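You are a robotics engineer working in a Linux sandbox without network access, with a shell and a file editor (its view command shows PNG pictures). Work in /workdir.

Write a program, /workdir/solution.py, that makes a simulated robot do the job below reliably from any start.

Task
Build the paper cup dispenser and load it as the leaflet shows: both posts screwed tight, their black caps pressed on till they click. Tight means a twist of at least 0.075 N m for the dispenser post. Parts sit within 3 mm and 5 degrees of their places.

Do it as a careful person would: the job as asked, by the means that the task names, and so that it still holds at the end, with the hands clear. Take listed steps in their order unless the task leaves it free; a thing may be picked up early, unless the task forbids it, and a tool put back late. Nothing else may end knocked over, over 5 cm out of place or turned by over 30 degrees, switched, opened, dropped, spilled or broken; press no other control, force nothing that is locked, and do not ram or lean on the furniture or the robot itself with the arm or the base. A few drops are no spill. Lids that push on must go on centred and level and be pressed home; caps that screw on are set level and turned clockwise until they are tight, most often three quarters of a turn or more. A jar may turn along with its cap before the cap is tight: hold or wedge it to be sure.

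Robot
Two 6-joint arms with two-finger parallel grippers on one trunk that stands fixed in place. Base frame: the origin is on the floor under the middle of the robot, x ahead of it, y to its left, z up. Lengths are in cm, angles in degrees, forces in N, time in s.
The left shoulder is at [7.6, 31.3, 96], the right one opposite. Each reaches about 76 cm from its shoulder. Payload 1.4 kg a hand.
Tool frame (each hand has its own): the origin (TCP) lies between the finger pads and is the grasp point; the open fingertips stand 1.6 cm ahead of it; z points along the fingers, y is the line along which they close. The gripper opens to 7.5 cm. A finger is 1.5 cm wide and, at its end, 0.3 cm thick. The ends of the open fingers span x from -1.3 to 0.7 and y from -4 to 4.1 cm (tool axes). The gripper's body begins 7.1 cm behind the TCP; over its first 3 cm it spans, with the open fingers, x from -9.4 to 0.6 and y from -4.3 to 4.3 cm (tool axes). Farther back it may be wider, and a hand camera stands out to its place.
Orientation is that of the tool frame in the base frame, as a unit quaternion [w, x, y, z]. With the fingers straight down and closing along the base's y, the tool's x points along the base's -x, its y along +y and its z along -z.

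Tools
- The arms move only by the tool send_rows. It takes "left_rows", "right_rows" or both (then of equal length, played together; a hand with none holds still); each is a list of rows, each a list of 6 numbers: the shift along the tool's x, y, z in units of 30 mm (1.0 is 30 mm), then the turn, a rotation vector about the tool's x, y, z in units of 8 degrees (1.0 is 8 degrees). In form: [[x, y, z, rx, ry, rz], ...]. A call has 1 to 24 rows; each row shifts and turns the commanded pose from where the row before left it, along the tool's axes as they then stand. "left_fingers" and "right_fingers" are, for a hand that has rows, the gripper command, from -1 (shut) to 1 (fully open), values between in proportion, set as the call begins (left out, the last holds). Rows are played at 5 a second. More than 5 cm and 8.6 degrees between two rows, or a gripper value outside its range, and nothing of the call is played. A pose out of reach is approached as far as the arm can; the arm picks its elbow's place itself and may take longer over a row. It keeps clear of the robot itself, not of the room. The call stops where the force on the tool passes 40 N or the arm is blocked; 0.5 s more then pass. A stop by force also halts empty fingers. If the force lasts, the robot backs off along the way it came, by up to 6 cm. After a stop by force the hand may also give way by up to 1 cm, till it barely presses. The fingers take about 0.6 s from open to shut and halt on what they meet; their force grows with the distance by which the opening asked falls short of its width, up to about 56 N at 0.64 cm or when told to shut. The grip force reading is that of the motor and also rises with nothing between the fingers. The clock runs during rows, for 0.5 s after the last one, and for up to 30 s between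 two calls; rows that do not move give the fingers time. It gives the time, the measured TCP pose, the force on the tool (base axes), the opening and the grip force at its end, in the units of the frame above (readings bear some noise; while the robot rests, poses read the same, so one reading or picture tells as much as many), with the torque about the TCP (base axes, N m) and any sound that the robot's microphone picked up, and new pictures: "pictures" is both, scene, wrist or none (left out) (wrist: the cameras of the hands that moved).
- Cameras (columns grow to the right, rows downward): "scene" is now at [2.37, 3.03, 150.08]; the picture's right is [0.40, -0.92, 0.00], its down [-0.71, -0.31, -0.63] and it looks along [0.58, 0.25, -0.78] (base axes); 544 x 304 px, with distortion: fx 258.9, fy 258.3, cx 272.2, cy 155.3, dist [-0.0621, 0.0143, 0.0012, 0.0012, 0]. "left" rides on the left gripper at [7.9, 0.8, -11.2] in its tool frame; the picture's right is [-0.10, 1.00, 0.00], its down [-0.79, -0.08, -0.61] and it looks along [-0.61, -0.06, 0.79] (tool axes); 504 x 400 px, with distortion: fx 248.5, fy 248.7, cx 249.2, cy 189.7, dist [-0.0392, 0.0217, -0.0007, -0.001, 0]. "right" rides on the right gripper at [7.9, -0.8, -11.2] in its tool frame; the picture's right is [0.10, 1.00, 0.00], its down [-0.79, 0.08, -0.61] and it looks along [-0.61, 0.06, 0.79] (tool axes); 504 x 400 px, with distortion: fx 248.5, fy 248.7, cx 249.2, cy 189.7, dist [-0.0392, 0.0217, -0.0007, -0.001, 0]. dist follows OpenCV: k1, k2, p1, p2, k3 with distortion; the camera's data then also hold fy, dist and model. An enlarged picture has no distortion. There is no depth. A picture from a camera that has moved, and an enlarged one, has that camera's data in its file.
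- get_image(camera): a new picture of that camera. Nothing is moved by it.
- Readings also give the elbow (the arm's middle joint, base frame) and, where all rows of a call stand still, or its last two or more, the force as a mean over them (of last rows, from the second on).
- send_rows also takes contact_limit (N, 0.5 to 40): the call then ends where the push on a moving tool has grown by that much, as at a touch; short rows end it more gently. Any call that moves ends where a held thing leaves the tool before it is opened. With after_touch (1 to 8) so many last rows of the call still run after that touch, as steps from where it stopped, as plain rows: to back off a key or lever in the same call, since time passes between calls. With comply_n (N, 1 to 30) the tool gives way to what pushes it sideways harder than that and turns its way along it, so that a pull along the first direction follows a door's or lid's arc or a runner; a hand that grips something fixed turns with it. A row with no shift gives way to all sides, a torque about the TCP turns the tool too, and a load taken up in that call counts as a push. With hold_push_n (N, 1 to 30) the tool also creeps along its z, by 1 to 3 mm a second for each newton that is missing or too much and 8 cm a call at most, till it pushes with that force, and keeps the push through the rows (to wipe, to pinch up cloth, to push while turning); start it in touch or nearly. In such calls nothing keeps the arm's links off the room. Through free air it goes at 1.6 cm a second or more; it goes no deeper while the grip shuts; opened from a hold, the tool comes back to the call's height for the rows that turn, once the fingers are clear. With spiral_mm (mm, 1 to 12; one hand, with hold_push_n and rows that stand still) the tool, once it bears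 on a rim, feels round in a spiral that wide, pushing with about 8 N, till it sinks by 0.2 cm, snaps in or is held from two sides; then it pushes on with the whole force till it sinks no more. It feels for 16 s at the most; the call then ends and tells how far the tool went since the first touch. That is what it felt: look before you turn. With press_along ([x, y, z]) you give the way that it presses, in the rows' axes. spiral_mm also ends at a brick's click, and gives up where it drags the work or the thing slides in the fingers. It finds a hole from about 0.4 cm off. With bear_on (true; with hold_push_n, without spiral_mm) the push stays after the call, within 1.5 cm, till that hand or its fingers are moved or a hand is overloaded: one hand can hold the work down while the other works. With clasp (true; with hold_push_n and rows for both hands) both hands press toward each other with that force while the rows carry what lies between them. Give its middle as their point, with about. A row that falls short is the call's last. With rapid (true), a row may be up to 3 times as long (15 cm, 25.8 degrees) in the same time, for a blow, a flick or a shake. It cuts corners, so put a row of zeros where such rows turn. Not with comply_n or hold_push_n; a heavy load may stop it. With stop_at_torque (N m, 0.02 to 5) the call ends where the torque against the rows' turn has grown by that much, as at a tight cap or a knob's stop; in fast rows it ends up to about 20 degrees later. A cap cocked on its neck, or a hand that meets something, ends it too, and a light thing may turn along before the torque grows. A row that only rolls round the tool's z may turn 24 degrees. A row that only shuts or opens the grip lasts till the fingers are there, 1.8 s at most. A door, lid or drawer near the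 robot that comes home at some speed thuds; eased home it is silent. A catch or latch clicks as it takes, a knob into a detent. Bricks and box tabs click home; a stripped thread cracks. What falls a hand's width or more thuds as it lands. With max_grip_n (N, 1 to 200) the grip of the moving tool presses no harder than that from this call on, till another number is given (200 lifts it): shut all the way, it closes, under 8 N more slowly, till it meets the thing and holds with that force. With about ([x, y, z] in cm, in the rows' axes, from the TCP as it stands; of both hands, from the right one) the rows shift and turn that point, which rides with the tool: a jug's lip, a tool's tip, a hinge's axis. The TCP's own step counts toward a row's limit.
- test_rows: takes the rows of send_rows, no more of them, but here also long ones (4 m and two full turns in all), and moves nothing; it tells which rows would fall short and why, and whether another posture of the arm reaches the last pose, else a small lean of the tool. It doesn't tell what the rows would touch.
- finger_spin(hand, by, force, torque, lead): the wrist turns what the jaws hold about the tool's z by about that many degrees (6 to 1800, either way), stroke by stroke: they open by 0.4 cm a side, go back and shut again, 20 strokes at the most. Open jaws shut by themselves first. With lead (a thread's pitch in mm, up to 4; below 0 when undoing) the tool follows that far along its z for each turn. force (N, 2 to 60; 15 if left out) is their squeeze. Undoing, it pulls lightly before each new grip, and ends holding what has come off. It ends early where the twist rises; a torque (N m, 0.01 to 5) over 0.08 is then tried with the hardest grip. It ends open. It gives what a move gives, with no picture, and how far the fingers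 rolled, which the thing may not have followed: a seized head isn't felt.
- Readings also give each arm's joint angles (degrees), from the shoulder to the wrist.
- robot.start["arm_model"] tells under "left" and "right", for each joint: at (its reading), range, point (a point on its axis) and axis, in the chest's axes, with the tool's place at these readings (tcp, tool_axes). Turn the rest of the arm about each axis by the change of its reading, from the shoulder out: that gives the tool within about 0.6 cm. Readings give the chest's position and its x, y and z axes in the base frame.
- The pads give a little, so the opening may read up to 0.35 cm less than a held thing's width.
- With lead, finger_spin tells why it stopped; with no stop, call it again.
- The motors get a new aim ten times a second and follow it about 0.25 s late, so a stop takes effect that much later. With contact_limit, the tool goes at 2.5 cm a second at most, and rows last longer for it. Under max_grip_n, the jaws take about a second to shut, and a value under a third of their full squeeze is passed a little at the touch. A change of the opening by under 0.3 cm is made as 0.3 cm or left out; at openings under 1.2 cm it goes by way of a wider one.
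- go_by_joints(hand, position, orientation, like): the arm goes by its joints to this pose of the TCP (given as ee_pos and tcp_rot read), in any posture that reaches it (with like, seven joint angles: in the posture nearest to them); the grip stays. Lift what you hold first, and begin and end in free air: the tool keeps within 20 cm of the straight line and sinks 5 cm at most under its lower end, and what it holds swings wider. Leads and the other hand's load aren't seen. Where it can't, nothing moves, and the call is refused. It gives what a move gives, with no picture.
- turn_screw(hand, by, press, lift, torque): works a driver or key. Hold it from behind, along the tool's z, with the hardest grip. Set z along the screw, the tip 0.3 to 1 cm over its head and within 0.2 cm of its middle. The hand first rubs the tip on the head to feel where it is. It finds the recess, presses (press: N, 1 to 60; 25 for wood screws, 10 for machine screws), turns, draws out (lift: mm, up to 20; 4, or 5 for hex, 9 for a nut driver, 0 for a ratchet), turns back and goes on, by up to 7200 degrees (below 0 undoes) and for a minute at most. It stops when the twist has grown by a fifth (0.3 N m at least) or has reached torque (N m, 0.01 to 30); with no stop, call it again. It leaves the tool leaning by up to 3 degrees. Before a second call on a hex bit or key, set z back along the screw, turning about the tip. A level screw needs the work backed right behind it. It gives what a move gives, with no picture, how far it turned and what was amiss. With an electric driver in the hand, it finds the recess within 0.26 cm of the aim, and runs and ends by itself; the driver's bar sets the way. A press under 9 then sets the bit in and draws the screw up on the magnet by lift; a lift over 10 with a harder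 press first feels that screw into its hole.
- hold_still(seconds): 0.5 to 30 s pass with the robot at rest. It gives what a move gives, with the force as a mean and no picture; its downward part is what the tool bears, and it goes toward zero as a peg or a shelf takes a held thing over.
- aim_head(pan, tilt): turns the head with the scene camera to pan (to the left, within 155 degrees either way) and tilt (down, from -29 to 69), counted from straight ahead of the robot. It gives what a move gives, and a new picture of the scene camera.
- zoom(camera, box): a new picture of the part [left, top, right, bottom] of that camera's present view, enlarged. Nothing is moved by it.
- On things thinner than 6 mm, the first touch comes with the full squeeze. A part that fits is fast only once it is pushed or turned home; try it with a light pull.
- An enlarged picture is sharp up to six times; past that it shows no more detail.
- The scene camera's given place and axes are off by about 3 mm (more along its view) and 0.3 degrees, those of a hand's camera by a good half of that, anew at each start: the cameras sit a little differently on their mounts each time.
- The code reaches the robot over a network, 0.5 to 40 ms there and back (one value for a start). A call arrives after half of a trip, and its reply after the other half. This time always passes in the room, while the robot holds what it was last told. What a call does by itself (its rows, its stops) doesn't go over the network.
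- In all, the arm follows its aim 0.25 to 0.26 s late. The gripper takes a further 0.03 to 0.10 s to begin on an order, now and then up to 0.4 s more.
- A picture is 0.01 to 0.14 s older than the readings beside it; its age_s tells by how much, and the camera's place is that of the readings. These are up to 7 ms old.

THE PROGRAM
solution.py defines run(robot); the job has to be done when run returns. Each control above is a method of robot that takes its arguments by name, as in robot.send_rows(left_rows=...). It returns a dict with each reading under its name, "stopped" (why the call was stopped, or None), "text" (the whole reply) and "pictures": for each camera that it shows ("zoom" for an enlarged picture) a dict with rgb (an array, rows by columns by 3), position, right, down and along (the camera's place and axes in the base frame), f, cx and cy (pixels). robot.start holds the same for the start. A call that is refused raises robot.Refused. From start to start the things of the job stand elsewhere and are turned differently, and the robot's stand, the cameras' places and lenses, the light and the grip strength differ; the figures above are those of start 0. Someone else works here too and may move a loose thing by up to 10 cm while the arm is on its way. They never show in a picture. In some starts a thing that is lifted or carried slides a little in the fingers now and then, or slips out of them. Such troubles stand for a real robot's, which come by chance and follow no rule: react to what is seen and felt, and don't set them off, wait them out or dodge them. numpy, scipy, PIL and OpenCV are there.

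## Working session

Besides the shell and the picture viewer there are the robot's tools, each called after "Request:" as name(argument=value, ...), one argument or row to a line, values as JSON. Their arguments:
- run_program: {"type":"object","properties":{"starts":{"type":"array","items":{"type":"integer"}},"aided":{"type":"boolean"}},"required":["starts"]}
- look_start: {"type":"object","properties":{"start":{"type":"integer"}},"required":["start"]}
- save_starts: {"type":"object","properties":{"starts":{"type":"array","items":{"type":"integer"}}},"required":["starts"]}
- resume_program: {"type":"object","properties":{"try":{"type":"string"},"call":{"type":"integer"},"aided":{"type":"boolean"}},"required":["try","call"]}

Start 0 reads:
time_s: 0.0
left_ee_pos: [24.21, 48.44, 100.14]
left_tcp_rot: [-0.001, -0.001, 1.0, 0.004]
left_wrist_force: [0.2, 0.4, 0.6]
left_torque: [0.02, 0.01, 0.01]
left_gripper_width: 7.51
left_grasp_force: 0.0
left_joint angles: [-39.0, 4.2, 0.0, 95.4, 80.2, 90.5, -38.9]
left_elbow: [9.09, 32.51, 122.31]
right_ee_pos: [27.87, -43.71, 98.3]
right_tcp_rot: [-0.002, 0.001, 1.0, -0.004]
right_wrist_force: [-0.2, -0.3, 0.2]
right_torque: [0.0, 0.0, -0.01]
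right_gripper_width: 7.51
right_grasp_force: 0.1
right_joint angles: [-27.3, 5.2, 0.0, 98.6, 76.2, 90.5, -27.1]
right_elbow: [9.89, -32.01, 122.29]
chest position: [-0.01, -0.0, 96.02]
chest axes: [[1.0, 0.0, 0.0], [0.0, 1.0, 0.0], [0.0, 0.0, 1.0]]
head pan, tilt: [23.5, 51.0]
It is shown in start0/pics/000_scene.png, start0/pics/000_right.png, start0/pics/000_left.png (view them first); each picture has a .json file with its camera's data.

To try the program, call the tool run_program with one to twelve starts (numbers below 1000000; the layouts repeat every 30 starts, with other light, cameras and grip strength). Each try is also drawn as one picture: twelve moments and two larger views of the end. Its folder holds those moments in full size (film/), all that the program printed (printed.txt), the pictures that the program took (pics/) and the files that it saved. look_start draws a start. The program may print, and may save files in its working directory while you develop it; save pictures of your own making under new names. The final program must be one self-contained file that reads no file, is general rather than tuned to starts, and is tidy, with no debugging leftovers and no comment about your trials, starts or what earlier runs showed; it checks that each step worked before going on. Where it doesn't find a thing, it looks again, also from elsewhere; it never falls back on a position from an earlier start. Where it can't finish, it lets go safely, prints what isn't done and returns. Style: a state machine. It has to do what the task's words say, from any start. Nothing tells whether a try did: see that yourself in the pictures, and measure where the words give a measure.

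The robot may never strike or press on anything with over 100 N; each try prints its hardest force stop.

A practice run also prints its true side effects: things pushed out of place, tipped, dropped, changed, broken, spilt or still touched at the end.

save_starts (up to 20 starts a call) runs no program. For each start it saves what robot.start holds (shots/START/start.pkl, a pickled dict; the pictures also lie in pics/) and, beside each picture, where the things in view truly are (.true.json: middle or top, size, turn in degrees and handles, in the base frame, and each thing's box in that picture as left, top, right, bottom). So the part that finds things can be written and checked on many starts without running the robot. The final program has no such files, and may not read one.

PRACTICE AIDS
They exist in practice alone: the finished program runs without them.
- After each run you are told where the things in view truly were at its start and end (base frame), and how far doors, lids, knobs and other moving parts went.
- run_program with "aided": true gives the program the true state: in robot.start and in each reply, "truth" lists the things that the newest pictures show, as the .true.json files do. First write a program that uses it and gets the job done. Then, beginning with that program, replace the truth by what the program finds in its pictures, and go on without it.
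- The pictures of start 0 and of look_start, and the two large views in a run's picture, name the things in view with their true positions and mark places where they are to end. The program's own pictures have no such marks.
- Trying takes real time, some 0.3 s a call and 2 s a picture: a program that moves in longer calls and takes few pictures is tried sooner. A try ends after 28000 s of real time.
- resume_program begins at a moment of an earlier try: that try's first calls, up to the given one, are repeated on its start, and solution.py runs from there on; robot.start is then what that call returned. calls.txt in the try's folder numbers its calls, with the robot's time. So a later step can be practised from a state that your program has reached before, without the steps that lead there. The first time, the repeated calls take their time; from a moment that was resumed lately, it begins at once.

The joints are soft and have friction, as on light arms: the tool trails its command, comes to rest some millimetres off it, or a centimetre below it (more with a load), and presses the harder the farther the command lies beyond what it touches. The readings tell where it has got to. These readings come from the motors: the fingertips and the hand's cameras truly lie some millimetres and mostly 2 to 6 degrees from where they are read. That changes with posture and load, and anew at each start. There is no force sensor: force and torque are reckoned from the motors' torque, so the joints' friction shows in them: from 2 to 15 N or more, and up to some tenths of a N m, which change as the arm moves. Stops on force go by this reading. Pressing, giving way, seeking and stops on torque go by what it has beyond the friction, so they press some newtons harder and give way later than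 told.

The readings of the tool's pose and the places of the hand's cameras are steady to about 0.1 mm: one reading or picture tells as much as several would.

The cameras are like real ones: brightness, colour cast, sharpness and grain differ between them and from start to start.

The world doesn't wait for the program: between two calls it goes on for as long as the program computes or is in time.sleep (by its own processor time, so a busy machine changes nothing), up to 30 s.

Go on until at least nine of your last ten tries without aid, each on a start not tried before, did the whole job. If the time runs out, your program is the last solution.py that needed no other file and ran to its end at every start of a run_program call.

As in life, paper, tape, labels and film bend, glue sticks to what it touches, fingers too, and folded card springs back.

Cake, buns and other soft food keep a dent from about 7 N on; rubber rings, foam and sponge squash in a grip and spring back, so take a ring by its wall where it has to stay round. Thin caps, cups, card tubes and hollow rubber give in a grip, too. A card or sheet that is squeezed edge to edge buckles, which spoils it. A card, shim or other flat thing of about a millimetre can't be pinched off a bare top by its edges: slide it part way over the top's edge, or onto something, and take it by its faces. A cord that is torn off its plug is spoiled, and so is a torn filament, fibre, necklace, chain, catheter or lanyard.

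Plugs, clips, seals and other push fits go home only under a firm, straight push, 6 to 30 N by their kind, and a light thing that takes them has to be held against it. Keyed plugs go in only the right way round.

```bash
cd /workdir; ls -laR . | head -50; for f in start0/pics/*.json; do echo $f; cat $f; echo; done; nproc; free -g; python3 -V; pip list 2>/dev/null
```

```text
.:
total 16
drwxr-xr-x  4 agent agent 4096 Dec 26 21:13 .
drwxr-xr-x 22 root  root  4096 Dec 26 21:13 ..
drwxr-xr-x  2 agent agent 4096 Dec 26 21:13 pics
drwxr-xr-x  3 agent agent 4096 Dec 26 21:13 start0

./pics:
total 8
drwxr-xr-x 2 agent agent 4096 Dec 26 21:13 .
drwxr-xr-x 4 agent agent 4096 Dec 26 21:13 ..

./start0:
total 12
drwxr-xr-x 3 agent agent 4096 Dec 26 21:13 .
drwxr-xr-x 4 agent agent 4096 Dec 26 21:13 ..
drwxr-xr-x 2 agent agent 4096 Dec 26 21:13 pics

./start0/pics:
total 792
drwxr-xr-x 2 agent agent   4096 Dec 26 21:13 .
drwxr-xr-x 3 agent agent   4096 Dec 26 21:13 ..
-rw-r--r-- 1 agent agent    276 Jan  1  1970 000_left.json
-rw-r--r-- 1 agent agent 258535 Jan  1  1970 000_left.png
-rw-r--r-- 1 agent agent    276 Jan  1  1970 000_right.json
-rw-r--r-- 1 agent agent 279661 Jan  1  1970 000_right.png
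-rw-r--r-- 1 agent agent    269 Jan  1  1970 000_scene.json
-rw-r--r-- 1 agent agent 245144 Jan  1  1970 000_scene.png
start0/pics/000_left.json
{"position": [16.36, 49.13, 111.44], "right": [0.0943, 0.9955, 0.0082], "down": [0.7895, -0.0798, 0.6085], "along": [0.6065, -0.0509, -0.7935], "f": 248.5, "cx": 249.2, "cy": 189.7, "fy": 248.7, "dist": [-0.0392, 0.0217, -0.0007, -0.001, 0], "model": "radial", "age_s": 0.041}
start0/pics/000_right.json
{"position": [20.02, -44.43, 109.63], "right": [-0.0965, 0.9953, -0.0082], "down": [0.7896, 0.0817, 0.6082], "along": [0.606, 0.0522, -0.7938], "f": 248.5, "cx": 249.2, "cy": 189.7, "fy": 248.7, "dist": [-0.0392, 0.0217, -0.0007, -0.001, 0], "model": "radial", "age_s": 0.022}
start0/pics/000_scene.json
{"position": [2.37, 3.03, 150.08], "right": [0.3988, -0.9171, 0.0], "down": [-0.713, -0.31, -0.6289], "along": [0.5768, 0.2508, -0.7775], "f": 258.9, "cx": 272.2, "cy": 155.3, "fy": 258.3, "dist": [-0.0621, 0.0143, 0.0012, 0.0012, 0], "model": "radial", "age_s": 0.017}
2
               total        used        free      shared  buff/cache   available
Mem:               3           0           3           0           0           3
Swap:              0           0           0
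Python 3.13.15
```

View /workdir/start0/pics/000_scene.png

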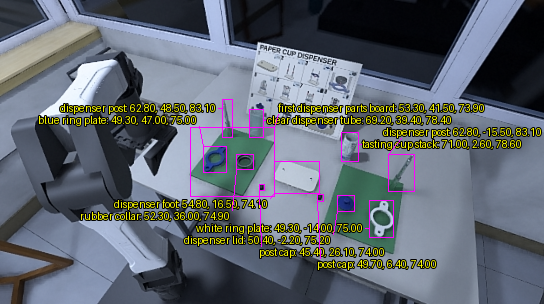

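View /workdir/start0/pics/000_left.png

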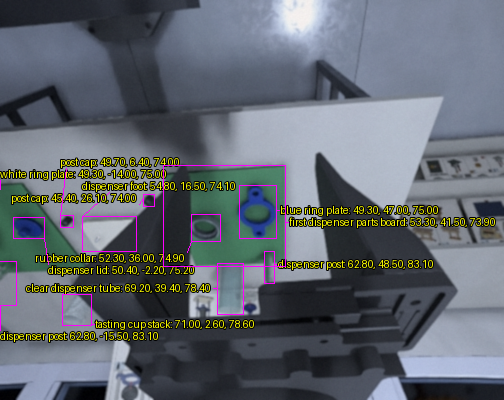

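View /workdir/start0/pics/000_right.png

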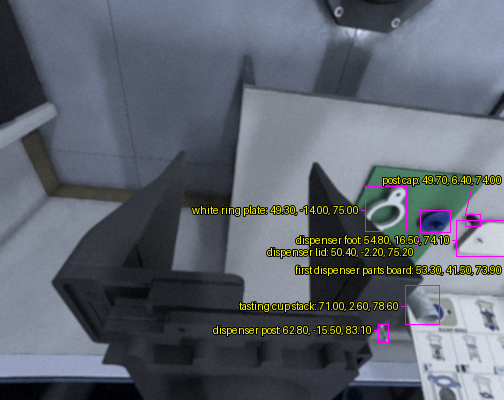

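Request:
save_starts(
  starts=[0,1,2,3,4,5,6,7,8,9,10,11,12,13,14,15,16,17,18,19],
)

```text
shots/0: start.pkl, pics/000_scene.true.json, pics/000_right.true.json, pics/000_left.true.json
shots/1: start.pkl, pics/000_scene.true.json, pics/000_right.true.json, pics/000_left.true.json
shots/2: start.pkl, pics/000_scene.true.json, pics/000_right.true.json, pics/000_left.true.json
shots/3: start.pkl, pics/000_scene.true.json, pics/000_right.true.json, pics/000_left.true.json
shots/4: start.pkl, pics/000_scene.true.json, pics/000_right.true.json, pics/000_left.true.json
shots/5: start.pkl, pics/000_scene.true.json, pics/000_right.true.json, pics/000_left.true.json
shots/6: start.pkl, pics/000_scene.true.json, pics/000_right.true.json, pics/000_left.true.json
shots/7: start.pkl, pics/000_scene.true.json, pics/000_right.true.json, pics/000_left.true.json
shots/8: start.pkl, pics/000_scene.true.json, pics/000_right.true.json, pics/000_left.true.json
shots/9: start.pkl, pics/000_scene.true.json, pics/000_right.true.json, pics/000_left.true.json
shots/10: start.pkl, pics/000_scene.true.json, pics/000_right.true.json, pics/000_left.true.json
shots/11: start.pkl, pics/000_scene.true.json, pics/000_right.true.json, pics/000_left.true.json
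shots/12: start.pkl, pics/000_scene.true.json, pics/000_right.true.json, pics/000_left.true.json
shots/13: start.pkl, pics/000_scene.true.json, pics/000_right.true.json, pics/000_left.true.json
shots/14: start.pkl, pics/000_scene.true.json, pics/000_right.true.json, pics/000_left.true.json
shots/15: start.pkl, pics/000_scene.true.json, pics/000_right.true.json, pics/000_left.true.json
shots/16: start.pkl, pics/000_scene.true.json, pics/000_right.true.json, pics/000_left.true.json
shots/17: start.pkl, pics/000_scene.true.json, pics/000_right.true.json, pics/000_left.true.json
shots/18: start.pkl, pics/000_scene.true.json, pics/000_right.true.json, pics/000_left.true.json
shots/19: start.pkl, pics/000_scene.true.json, pics/000_right.true.json, pics/000_left.true.json
```

```bash
cd /workdir; python3 -c "
import numpy, scipy, cv2, PIL; print(numpy.__version__, scipy.__version__, cv2.__version__, PIL.__version__)"; ls shots shots/0 shots/0/pics; cat shots/0/pics/000_scene.true.json; python3 -c "
import pickle
d=pickle.load(open('shots/0/start.pkl','rb'))
for k,v in d.items():
    if k!='pictures': print(k, repr(v))
for k,v in d['pictures'].items(): print(k, {a:(b if a!='rgb' else b.shape) for a,b in v.items()})
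"
```

```text
2.3.5 1.16.1 4.12.0 12.3.0
shots:
0
1
10
11
12
13
14
15
16
17
18
19
2
3
4
5
6
7
8
9

shots/0:
pics
start.pkl

shots/0/pics:
000_left.json
000_left.png
000_left.true.json
000_right.json
000_right.png
000_right.true.json
000_scene.json
000_scene.png
000_scene.true.json
{"time_s": 0.0, "things": [{"name": "dispenser foot", "centre": [54.8, 16.5, 74.1], "size": [15.2, 9.6, 2.3], "yaw": -90.0, "tilt": 0, "foot_top_z": [73.0, 75.3], "box": [274, 161, 319, 193]}, {"name": "blue ring plate", "centre": [49.3, 47.0, 75.0], "size": [13.0, 7.2, 0.8], "yaw": 0.0, "tilt": 0, "foot_top_z": [74.6, 75.4], "box": [203, 146, 226, 172]}, {"name": "rubber collar", "centre": [52.3, 36.0, 74.9], "size": [6.1, 6.1, 2.2], "yaw": -90.0, "tilt": 0, "foot_top_z": [73.8, 76.0], "box": [236, 154, 253, 169]}, {"name": "clear dispenser tube", "centre": [69.2, 39.4, 78.4], "size": [5.5, 5.5, 10.0], "yaw": 72.0, "tilt": 11, "foot_top_z": [72.8, 84.0], "box": [249, 109, 263, 137]}, {"name": "white ring plate", "centre": [49.3, -14.0, 75.0], "size": [13.0, 7.2, 0.8], "yaw": 0.0, "tilt": 0, "foot_top_z": [74.6, 75.4], "box": [369, 200, 393, 237]}, {"name": "tasting cup stack", "centre": [71.0, 2.6, 78.6], "size": [4.9, 4.9, 11.2], "yaw": -23.0, "tilt": 0, "foot_top_z": [73.0, 84.2], "box": [341, 132, 358, 161]}, {"name": "dispenser lid", "centre": [50.4, -2.2, 75.2], "size": [5.5, 5.5, 2.8], "yaw": -24.0, "tilt": 0, "foot_top_z": [73.8, 76.6], "box": [337, 195, 354, 211]}, {"name": "dispenser post", "centre": [62.8, 48.5, 83.1], "size": [1.8, 1.8, 18.6], "yaw": -90.0, "tilt": 0, "foot_top_z": [73.8, 92.4], "box": [222, 99, 232, 137]}, {"name": "dispenser post", "centre": [62.8, -15.5, 83.1], "size": [1.8, 1.8, 18.6], "yaw": -90.0, "tilt": 0, "foot_top_z": [73.8, 92.4], "box": [388, 154, 414,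 191]}, {"name": "post cap", "centre": [45.4, 26.1, 74.0], "size": [1.7, 1.7, 2.0], "yaw": -112.0, "tilt": 0, "foot_top_z": [73.0, 75.0], "box": [259, 184, 264, 190]}, {"name": "post cap", "centre": [49.7, 6.4, 74.0], "size": [1.7, 1.7, 2.0], "yaw": -138.0, "tilt": 0, "foot_top_z": [73.0, 75.0], "box": [317, 194, 323, 201]}, {"name": "first dispenser parts board", "centre": [53.3, 41.5, 73.9], "size": [22.0, 27.0, 1.9], "yaw": -90.0, "tilt": 0, "foot_top_z": [73.0, 74.9], "box": [190, 127, 274, 196]}]}stopped None
text 'time_s: 0.0\nleft_ee_pos: [24.21, 48.44, 100.14]\nleft_tcp_rot: [-0.001, -0.001, 1.0, 0.004]\nleft_wrist_force: [0.2, 0.4, 0.6]\nleft_torque: [0.02, 0.01, 0.01]\nleft_gripper_width: 7.51\nleft_grasp_force: 0.0\nleft_joint angles: [-39.0, 4.2, 0.0, 95.4, 80.2, 90.5, -38.9]\nleft_elbow: [9.09, 32.51, 122.31]\nright_ee_pos: [27.87, -43.71, 98.3]\nright_tcp_rot: [-0.002, 0.001, 1.0, -0.004]\nright_wrist_force: [-0.2, -0.3, 0.2]\nright_torque: [0.0, 0.0, -0.01]\nright_gripper_width: 7.51\nright_grasp_force: 0.1\nright_joint angles: [-27.3, 5.2, 0.0, 98.6, 76.2, 90.5, -27.1]\nright_elbow: [9.89, -32.01, 122.29]\nchest position: [-0.01, -0.0, 96.02]\nchest axes: [[1.0, 0.0, 0.0], [0.0, 1.0, 0.0], [0.0, 0.0, 1.0]]\nhead pan, tilt: [23.5, 51.0]'
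time_s 0.0
left_ee_pos [24.21, 48.44, 100.14]
left_tcp_rot [-0.001, -0.001, 1.0, 0.004]
left_wrist_force [0.2, 0.4, 0.6]
left_torque [0.02, 0.01, 0.01]
left_gripper_width 7.51
left_grasp_force 0.0
left_joint angles [-39.0, 4.2, 0.0, 95.4, 80.2, 90.5, -38.9]
left_elbow [9.09, 32.51, 122.31]
right_ee_pos [27.87, -43.71, 98.3]
right_tcp_rot [-0.002, 0.001, 1.0, -0.004]
right_wrist_force [-0.2, -0.3, 0.2]
right_torque [0.0, 0.0, -0.01]
right_gripper_width 7.51
right_grasp_force 0.1
right_joint angles [-27.3, 5.2, 0.0, 98.6, 76.2, 90.5, -27.1]
right_elbow [9.89, -32.01, 122.29]
chest position [-0.01, -0.0, 96.02]
chest axes [[1.0, 0.0, 0.0], [0.0, 1.0, 0.0], [0.0, 0.0, 1.0]]
head pan, tilt [23.5, 51.0]
arm_model {'left': {'at': [-38.95, 4.25, 0.0, 95.38, 80.18, 90.46, -38.86], 'range': [[-148.0, 173.0], [-88.0, 118.0], [0.0, 0.0], [2.0, 175.0], [-88.0, 88.0], [2.0, 178.0], [-118.0, 118.0]], 'point': [[6.0, 30.0, -4.09], [7.56, 31.26, 0.0], [7.56, 31.26, 0.0], [9.08, 32.48, 26.33], [28.64, 48.3, 28.15], [31.73, 50.8, 20.76], [28.65, 48.35, 17.22]], 'axis': [[0.0, 0.0, -1.0], [-0.6287, 0.7777, 0.0], [0.0, 0.0, 0.0], [-0.6287, 0.7777, 0.0], [-0.6287, 0.7777, 0.0], [0.7777, 0.6287, 0.0034], [0.0025, -0.0084, 1.0]], 'slides': [False, False, False, False, False, False, False], 'tcp': [24.22, 48.45, 4.13], 'tool_axes': [[-1.0, -0.0017, 0.0024], [-0.0017, 1.0, 0.0084], [-0.0025, 0.0084, -1.0]]}, 'right': {'at': [-27.27, 5.16, 0.0, 98.56, 76.18, 90.53, -27.14], 'range': [[-148.0, 173.0], [-88.0, 118.0], [0.0, 0.0], [2.0, 175.0], [-88.0, 88.0], [2.0, 178.0], [-118.0, 118.0]], 'point': [[6.0, -30.0, -4.09], [7.78, -30.91, 0.0], [7.78, -30.91, 0.0], [9.89, -32.0, 26.29], [32.31, -43.56, 26.31], [35.83, -45.38, 18.92], [32.31, -43.6, 15.38]], 'axis': [[0.0, 0.0, 1.0], [0.4582, 0.8889, 0.0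], [0.0, 0.0, 0.0], [0.4582, 0.8889, 0.0], [0.4582, 0.8889, 0.0], [-0.8889, 0.4582, -0.0018], [-0.0027, -0.009, -1.0]], 'slides': [False, False, False, False, False, False, False], 'tcp': [27.87, -43.71, 2.3], 'tool_axes': [[-1.0, 0.0022, 0.0027], [0.0022, 1.0, -0.009], [-0.0027, -0.009, -1.0]]}}
scene {'position': array([  2.37,   3.03, 150.08]), 'right': array([ 0.3988, -0.9171,  0.    ]), 'down': array([-0.713 , -0.31  , -0.6289]), 'along': array([ 0.5768,  0.2508, -0.7775]), 'f': 258.9, 'cx': 272.2, 'cy': 155.3, 'fy': 258.3, 'dist': array([-0.0621,  0.0143,  0.0012,  0.0012,  0.    ]), 'model': 'radial', 'age_s': 0.017, 'rgb': (304, 544, 3)}
right {'position': array([ 20.02, -44.43, 109.63]), 'right': array([-0.0965,  0.9953, -0.0082]), 'down': array([0.7896, 0.0817, 0.6082]), 'along': array([ 0.606 ,  0.0522, -0.7938]), 'f': 248.5, 'cx': 249.2, 'cy': 189.7, 'fy': 248.7, 'dist': array([-0.0392,  0.0217, -0.0007, -0.001 ,  0.    ]), 'model': 'radial', 'age_s': 0.022, 'rgb': (400, 504, 3)}
left {'position': array([ 16.36,  49.13, 111.44]), 'right': array([0.0943, 0.9955, 0.0082]), 'down': array([ 0.7895, -0.0798,  0.6085]), 'along': array([ 0.6065, -0.0509, -0.7935]), 'f': 248.5, 'cx': 249.2, 'cy': 189.7, 'fy': 248.7, 'dist': array([-0.0392,  0.0217, -0.0007, -0.001 ,  0.    ]), 'model': 'radial', 'age_s': 0.041, 'rgb': (400, 504, 3)}
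```

Request:
save_starts(
  starts=[20,21,22,23,24,25,26,27,28,29],
)

```text
shots/20: start.pkl, pics/000_scene.true.json, pics/000_right.true.json, pics/000_left.true.json
shots/21: start.pkl, pics/000_scene.true.json, pics/000_right.true.json, pics/000_left.true.json
shots/22: start.pkl, pics/000_scene.true.json, pics/000_right.true.json, pics/000_left.true.json
shots/23: start.pkl, pics/000_scene.true.json, pics/000_right.true.json, pics/000_left.true.json
shots/24: start.pkl, pics/000_scene.true.json, pics/000_right.true.json, pics/000_left.true.json
shots/25: start.pkl, pics/000_scene.true.json, pics/000_right.true.json, pics/000_left.true.json
shots/26: start.pkl, pics/000_scene.true.json, pics/000_right.true.json, pics/000_left.true.json
shots/27: start.pkl, pics/000_scene.true.json, pics/000_right.true.json, pics/000_left.true.json
shots/28: start.pkl, pics/000_scene.true.json, pics/000_right.true.json, pics/000_left.true.json
shots/29: start.pkl, pics/000_scene.true.json, pics/000_right.true.json, pics/000_left.true.json
```

```bash
cd /workdir; cat > solution.py <<'E'
import numpy as np
def run(robot):
    print([k for k in dir(robot) if not k.startswith('_')])
    def z(box):
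        r=robot.zoom(camera='scene', box=box)
        p=r['pictures']['zoom']
        print(box, p['rgb'].shape, {k:v for k,v in p.items() if k!='rgb'}, r['text'])
    z([240,30,375,145])
    z([245,50,315,100])
    z([300,60,370,115])
    z([240,80,310,130])
    z([290,90,360,145])
    z([185,95,285,200])
    z([195,135,265,185])
    z([255,150,335,210])
    z([320,140,425,270])
    z([330,185,400,245])
    z([325,125,375,170])
    z([380,145,425,200])
    z([215,95,275,145])
E
python3 - <<'E'
from PIL import Image
W=Image.new('RGB',(544*4,304*4))
for i in range(16):
    W.paste(Image.open(f'shots/{i}/pics/000_scene.png'),(544*(i%4),304*(i//4)))
W.save('m0.png')
E
```

```text
(no output)
```

Request:
run_program(
  starts=[0],
  aided=true,
)

```text
start 0: the program ran to its end; ended at 0 s after 13 calls; force stops 0; side effects: none; picture: runs/003_start0/film.png
truly, at the start (base frame, cm): dispenser foot middle [54.8, 16.5, 74.1], turned -90.0 degrees; blue ring plate middle [49.3, 47.0, 75.0], turned 0.0 degrees; rubber collar middle [52.3, 36.0, 74.9], turned -90.0 degrees; clear dispenser tube middle [69.2, 39.4, 78.4], turned 72.0 degrees; white ring plate middle [49.3, -14.0, 75.0], turned 0.0 degrees; tasting cup stack middle [71.0, 2.6, 78.6], turned -23.0 degrees; dispenser lid middle [50.4, -2.2, 75.2], turned -24.0 degrees; dispenser post middle [62.8, 48.5, 83.1], turned -90.0 degrees; dispenser post middle [62.8, -15.5, 83.1], turned -90.0 degrees; post cap middle [45.4, 26.1, 74.0], turned -112.0 degrees; post cap middle [49.7, 6.4, 74.0], turned -138.0 degrees; first dispenser parts board middle [53.3, 41.5, 73.9], turned -90.0 degrees
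truly, at the end (base frame, cm): dispenser foot middle [54.8, 16.5, 74.1], turned -90.0 degrees; blue ring plate middle [49.3, 47.0, 75.0], turned 0.0 degrees; rubber collar middle [52.3, 36.0, 74.9], turned -90.0 degrees; clear dispenser tube middle [69.2, 39.4, 78.4], turned 72.0 degrees; white ring plate middle [49.3, -14.0, 75.0], turned 0.0 degrees; tasting cup stack middle [71.0, 2.6, 78.6], turned -23.0 degrees; dispenser lid middle [50.4, -2.2, 75.2], turned -24.0 degrees; dispenser post middle [62.8, 48.5, 83.1], turned -90.0 degrees; dispenser post middle [62.8, -15.5, 83.1], turned -90.0 degrees; post cap middle [45.4, 26.1, 74.0], turned -112.0 degrees; post cap middle [49.7, 6.4, 74.0], turned -138.0 degrees; first dispenser parts board middle [53.3, 41.5, 73.9], turned -90.0 degrees
7, 544, 3) {'position': array([  2.37,   3.03, 150.08]), 'right': array([ 0.3988, -0.9171,  0.    ]), 'down': array([-0.713 , -0.31  , -0.6289]), 'along': array([ 0.5768,  0.2508, -0.7775]), 'f': 747.2, 'cx': 380.9, 'cy': 176.6, 'age_s': 0.04} 2.89 times; it has an f, cx and cy of its own
[195, 135, 265, 185] (307, 544, 3) {'position': array([  2.37,   3.03, 150.08]), 'right': array([ 0.3988, -0.9171,  0.    ]), 'down': array([-0.713 , -0.31  , -0.6289]), 'along': array([ 0.5768,  0.2508, -0.7775]), 'f': 1576.2, 'cx': 530.3, 'cy': 124.7, 'age_s': 0.016} 6.09 times; it has an f, cx and cy of its own
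[255, 150, 335, 210] (307, 544, 3) {'position': array([  2.37,   3.03, 150.08]), 'right': array([ 0.3988, -0.9171,  0.    ]), 'down': array([-0.713 , -0.31  , -0.6289]), 'along': array([ 0.5768,  0.2508, -0.7775]), 'f': 1315.8, 'cx': 155.5, 'cy': 27.0, 'age_s': 0.026} 5.08 times; it has an f, cx and cy of its own
[320, 140, 425, 270] (307, 544, 3) {'position': array([  2.37,   3.03, 150.08]), 'right': array([ 0.3988, -0.9171,  0.    ]), 'down': array([-0.713 , -0.31  , -0.6289]), 'along': array([ 0.5768,  0.2508, -0.7775]), 'f': 593.8, 'cx': 36.9, 'cy': 36.1, 'age_s': 0.046} 2.29 times; it has an f, cx and cy of its own
[330, 185, 400, 245] (307, 544, 3) {'position': array([  2.37,   3.03, 150.08]), 'right': array([ 0.3988, -0.9171,  0.    ]), 'down': array([-0.713 , -0.31  , -0.6289]), 'along': array([ 0.5768,  0.2508, -0.7775]), 'f': 1289.6, 'cx': -196.7, 'cy': -148.9, 'age_s': 0.046} 4.98 times; it has an f, cx and cy of its own
[325, 125, 375, 170] (307, 544, 3) {'position': array([  2.37,   3.03, 150.08]), 'right': array([ 0.3988, -0.9171,  0.    ]), 'down': array([-0.713 , -0.31  , -0.6289]), 'along': array([ 0.5768,  0.2508, -0.7775]), 'f': 1745.9, 'cx': -256.3, 'cy': 207.3, 'age_s': 0.033} 6.74 times; it has an f, cx and cy of its own
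[380, 145, 425, 200] (307, 544, 3) {'position': array([  2.37,   3.03, 150.08]), 'right': array([ 0.3988, -0.9171,  0.    ]), 'down': array([-0.713 , -0.31  , -0.6289]), 'along': array([ 0.5768,  0.2508, -0.7775]), 'f': 1414.2, 'cx': -450.9, 'cy': 57.8, 'age_s': 0.043} 5.46 times; it has an f, cx and cy of its own
[215, 95, 275, 145] (307, 544, 3) {'position': array([  2.37,   3.03, 150.08]), 'right': array([ 0.3988, -0.9171,  0.    ]), 'down': array([-0.713 , -0.31  , -0.6289]), 'along': array([ 0.5768,  0.2508, -0.7775]), 'f': 1573.4, 'cx': 438.5, 'cy': 369.9, 'age_s': 0.019} 6.08 times; it has an f, cx and cy of its own
```

```bash
cd /workdir; ls -R runs/003_start0; cat runs/003_start0/calls.txt; head -3 runs/003_start0/printed.txt
```

```text
runs/003_start0:
calls.txt
film
film.png
pics
printed.txt
solution.py

runs/003_start0/film:
00_0s.png
01_0s.png
02_0s.png
03_0s.png
04_0s.png
05_0s.png
06_0s.png
07_0s.png
08_0s.png
09_0s.png
10_0s.png
11_0s.png

runs/003_start0/pics:
000_left.json
000_left.png
000_right.json
000_right.png
000_scene.json
000_scene.png
001_zoom.json
001_zoom.png
002_zoom.json
002_zoom.png
003_zoom.json
003_zoom.png
004_zoom.json
004_zoom.png
005_zoom.json
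005_zoom.png
006_zoom.json
006_zoom.png
007_zoom.json
007_zoom.png
008_zoom.json
008_zoom.png
009_zoom.json
009_zoom.png
010_zoom.json
010_zoom.png
011_zoom.json
011_zoom.png
012_zoom.json
012_zoom.png
013_zoom.json
013_zoom.png
1 0.0 s zoom
2 0.0 s zoom
3 0.1 s zoom
4 0.1 s zoom
5 0.1 s zoom
6 0.1 s zoom
7 0.1 s zoom
8 0.1 s zoom
9 0.1 s zoom
10 0.1 s zoom
11 0.1 s zoom
12 0.2 s zoom
13 0.2 s zoom
['Refused', 'start']
[240, 30, 375, 145] (307, 544, 3) {'position': array([  2.37,   3.03, 150.08]), 'right': array([ 0.3988, -0.9171,  0.    ]), 'down': array([-0.713 , -0.31  , -0.6289]), 'along': array([ 0.5768,  0.2508, -0.7775]), 'f': 672.0, 'cx': 178.1, 'cy': 333.9, 'age_s': 0.047} 2.60 times; it has an f, cx and cy of its own
[245, 50, 315, 100] (307, 544, 3) {'position': array([  2.37,   3.03, 150.08]), 'right': array([ 0.3988, -0.9171,  0.    ]), 'down': array([-0.713 , -0.31  , -0.6289]), 'along': array([ 0.5768,  0.2508, -0.7775]), 'f': 1551.9, 'cx': 224.9, 'cy': 640.5, 'age_s': 0.023} 5.99 times; it has an f, cx and cy of its own
```

View /workdir/runs/003_start0/film.png

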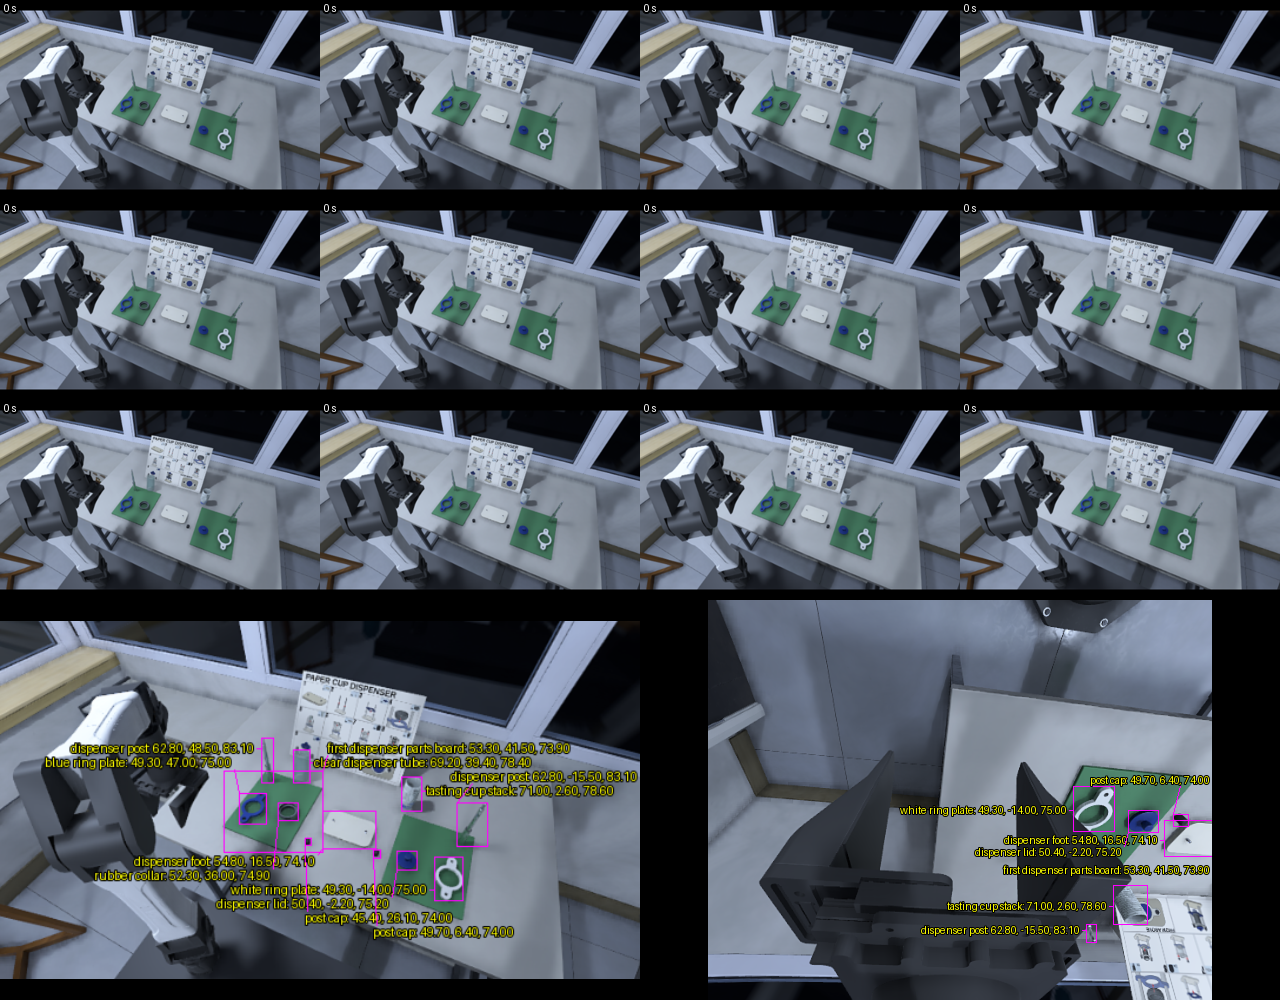

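View /workdir/m0.png

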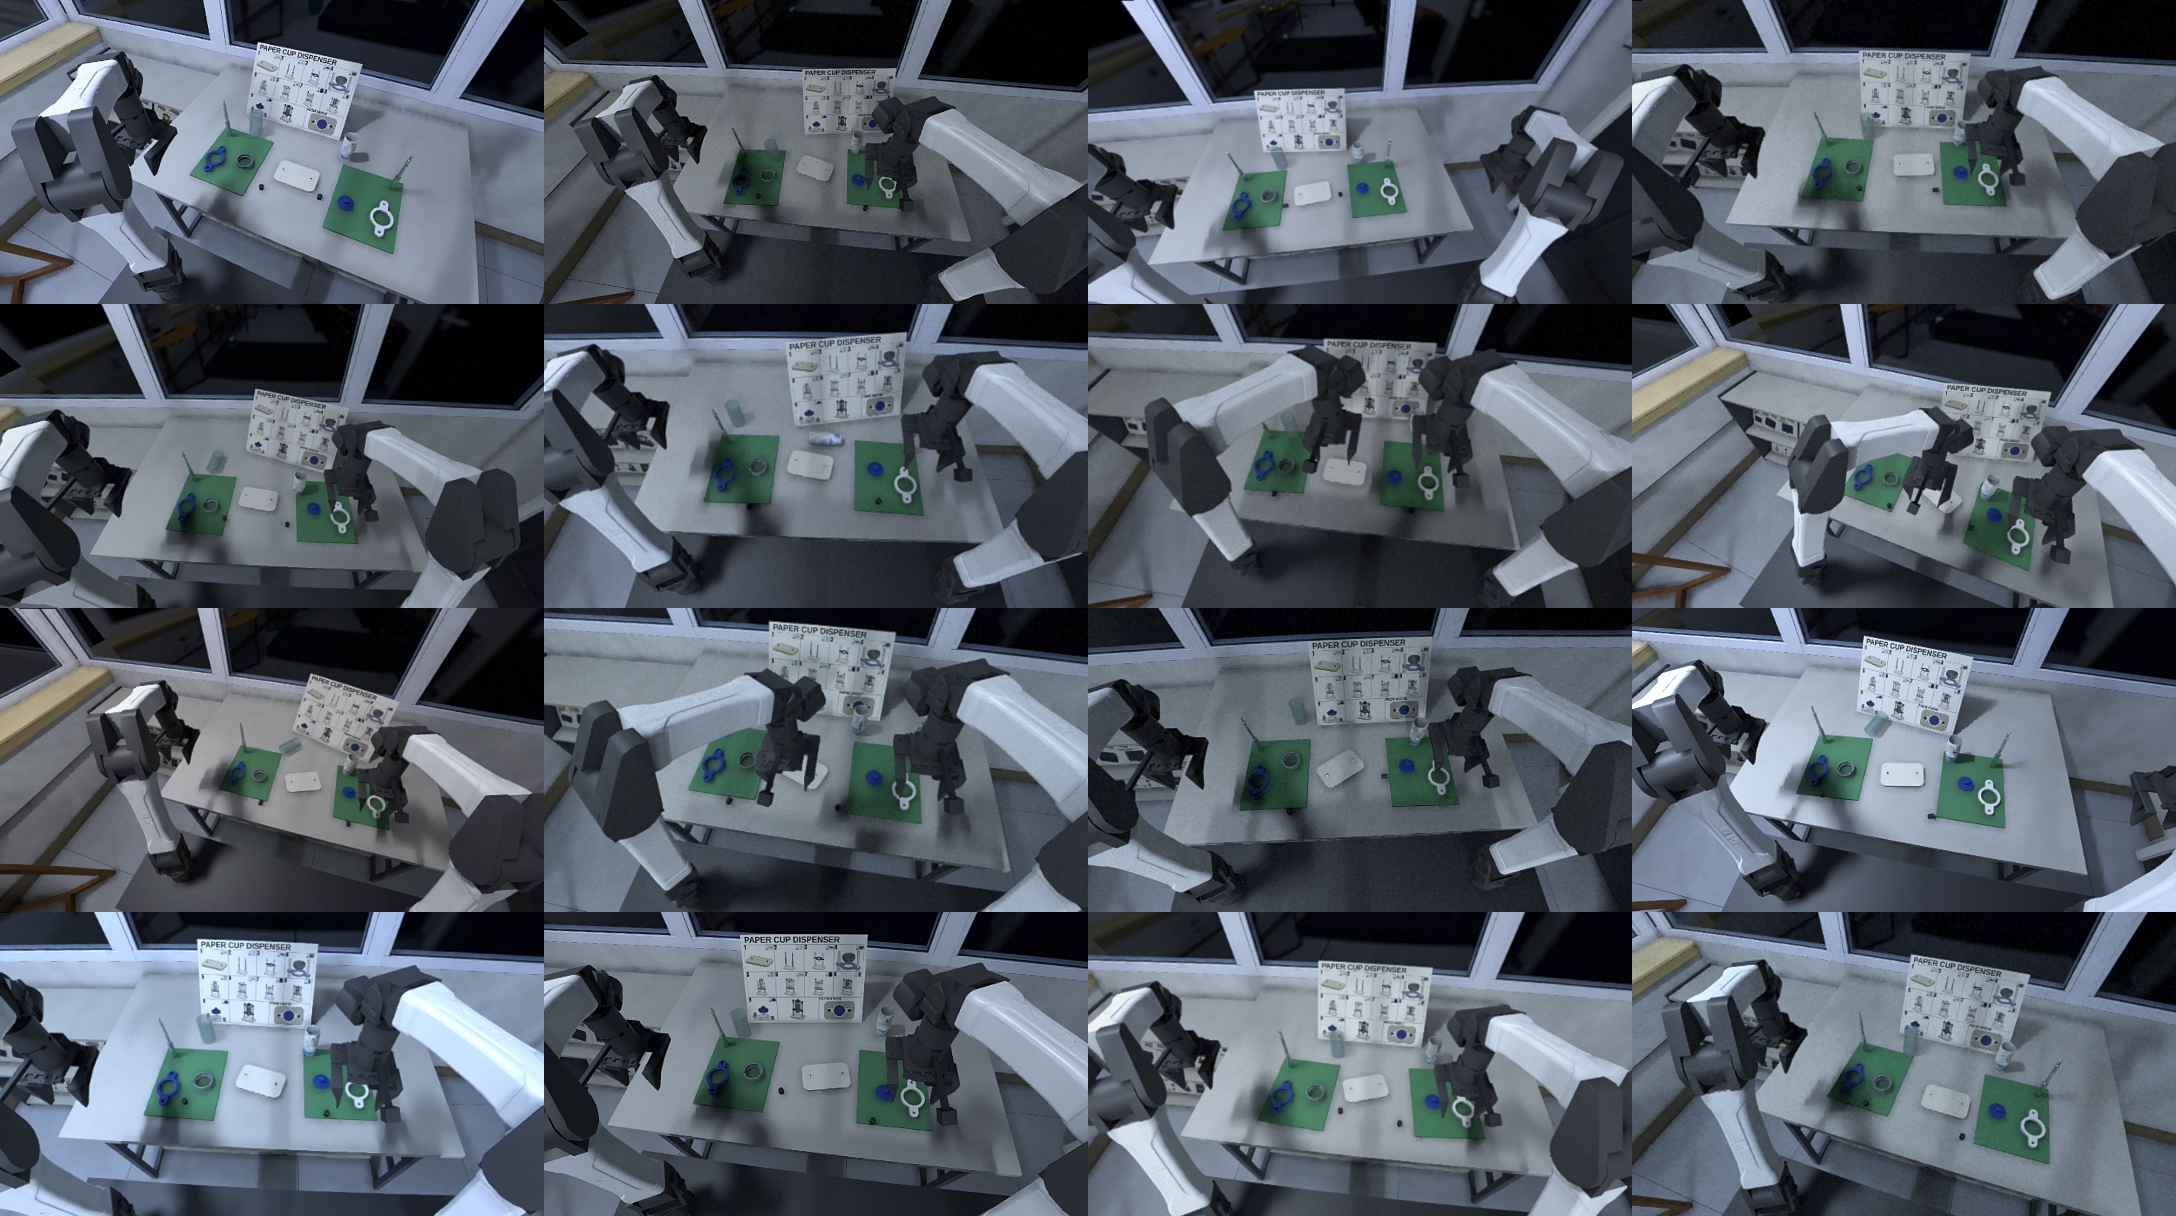

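```bash
cd /workdir; python3 - <<'E'
from PIL import Image
def mont(ids,out):
    W=Image.new('RGB',(544*2*2,307*2*((len(ids)+1)//2)))
    for k,i in enumerate(ids):
        W.paste(Image.open(f'runs/003_start0/pics/{i:03d}_zoom.png').resize((1088,614),Image.BICUBIC),(1088*(k%2),614*(k//2)))
    W.save(out)
mont([2,3,4,5],'m1.png')
mont([7,8,10,11,12,13],'m2.png')
E
```

```text
(no output)
```

View /workdir/m1.png

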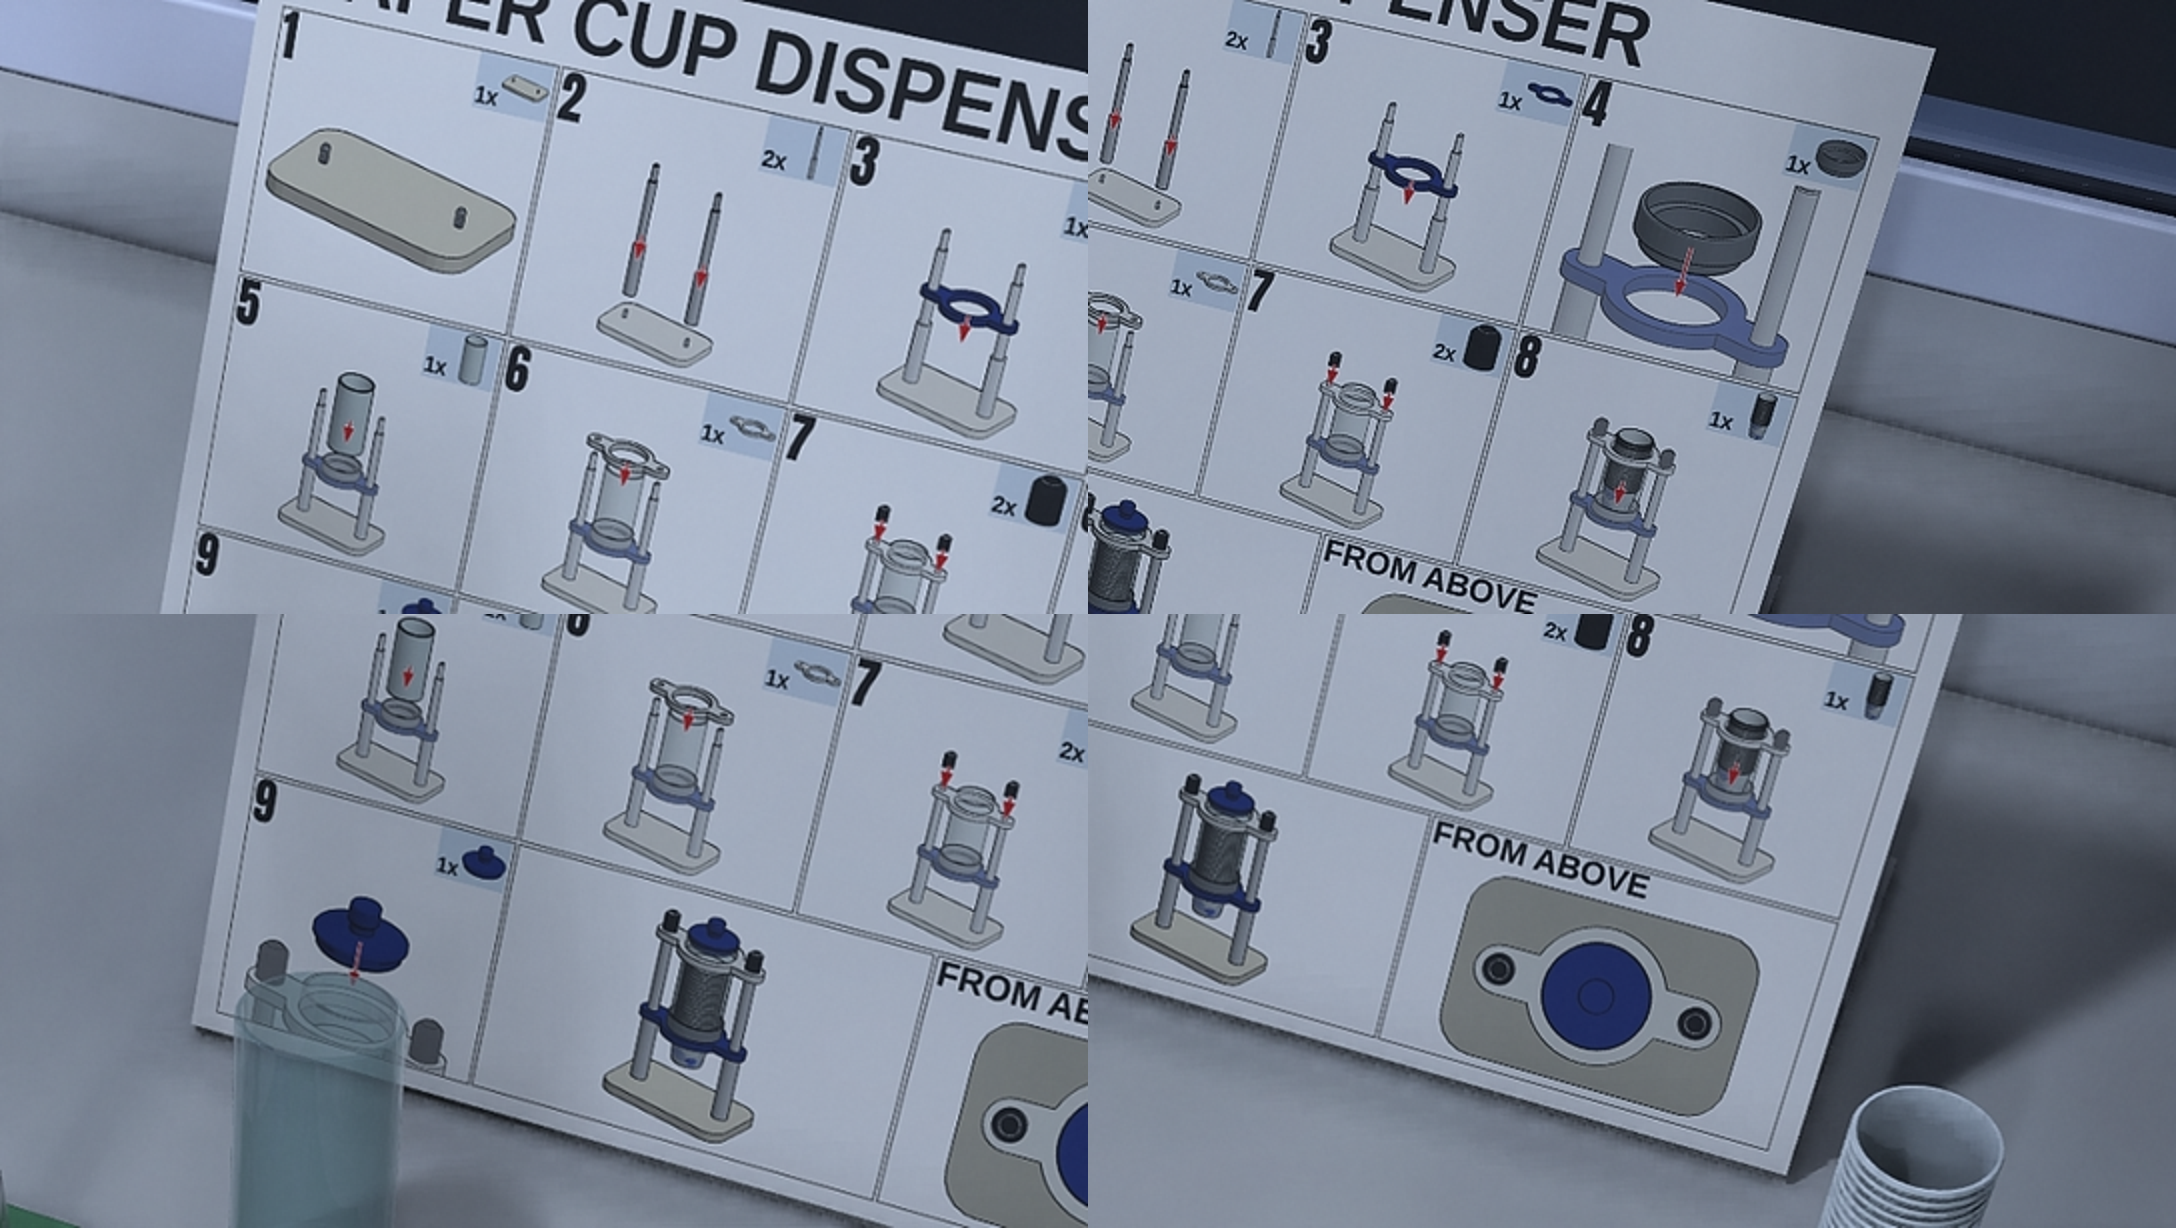

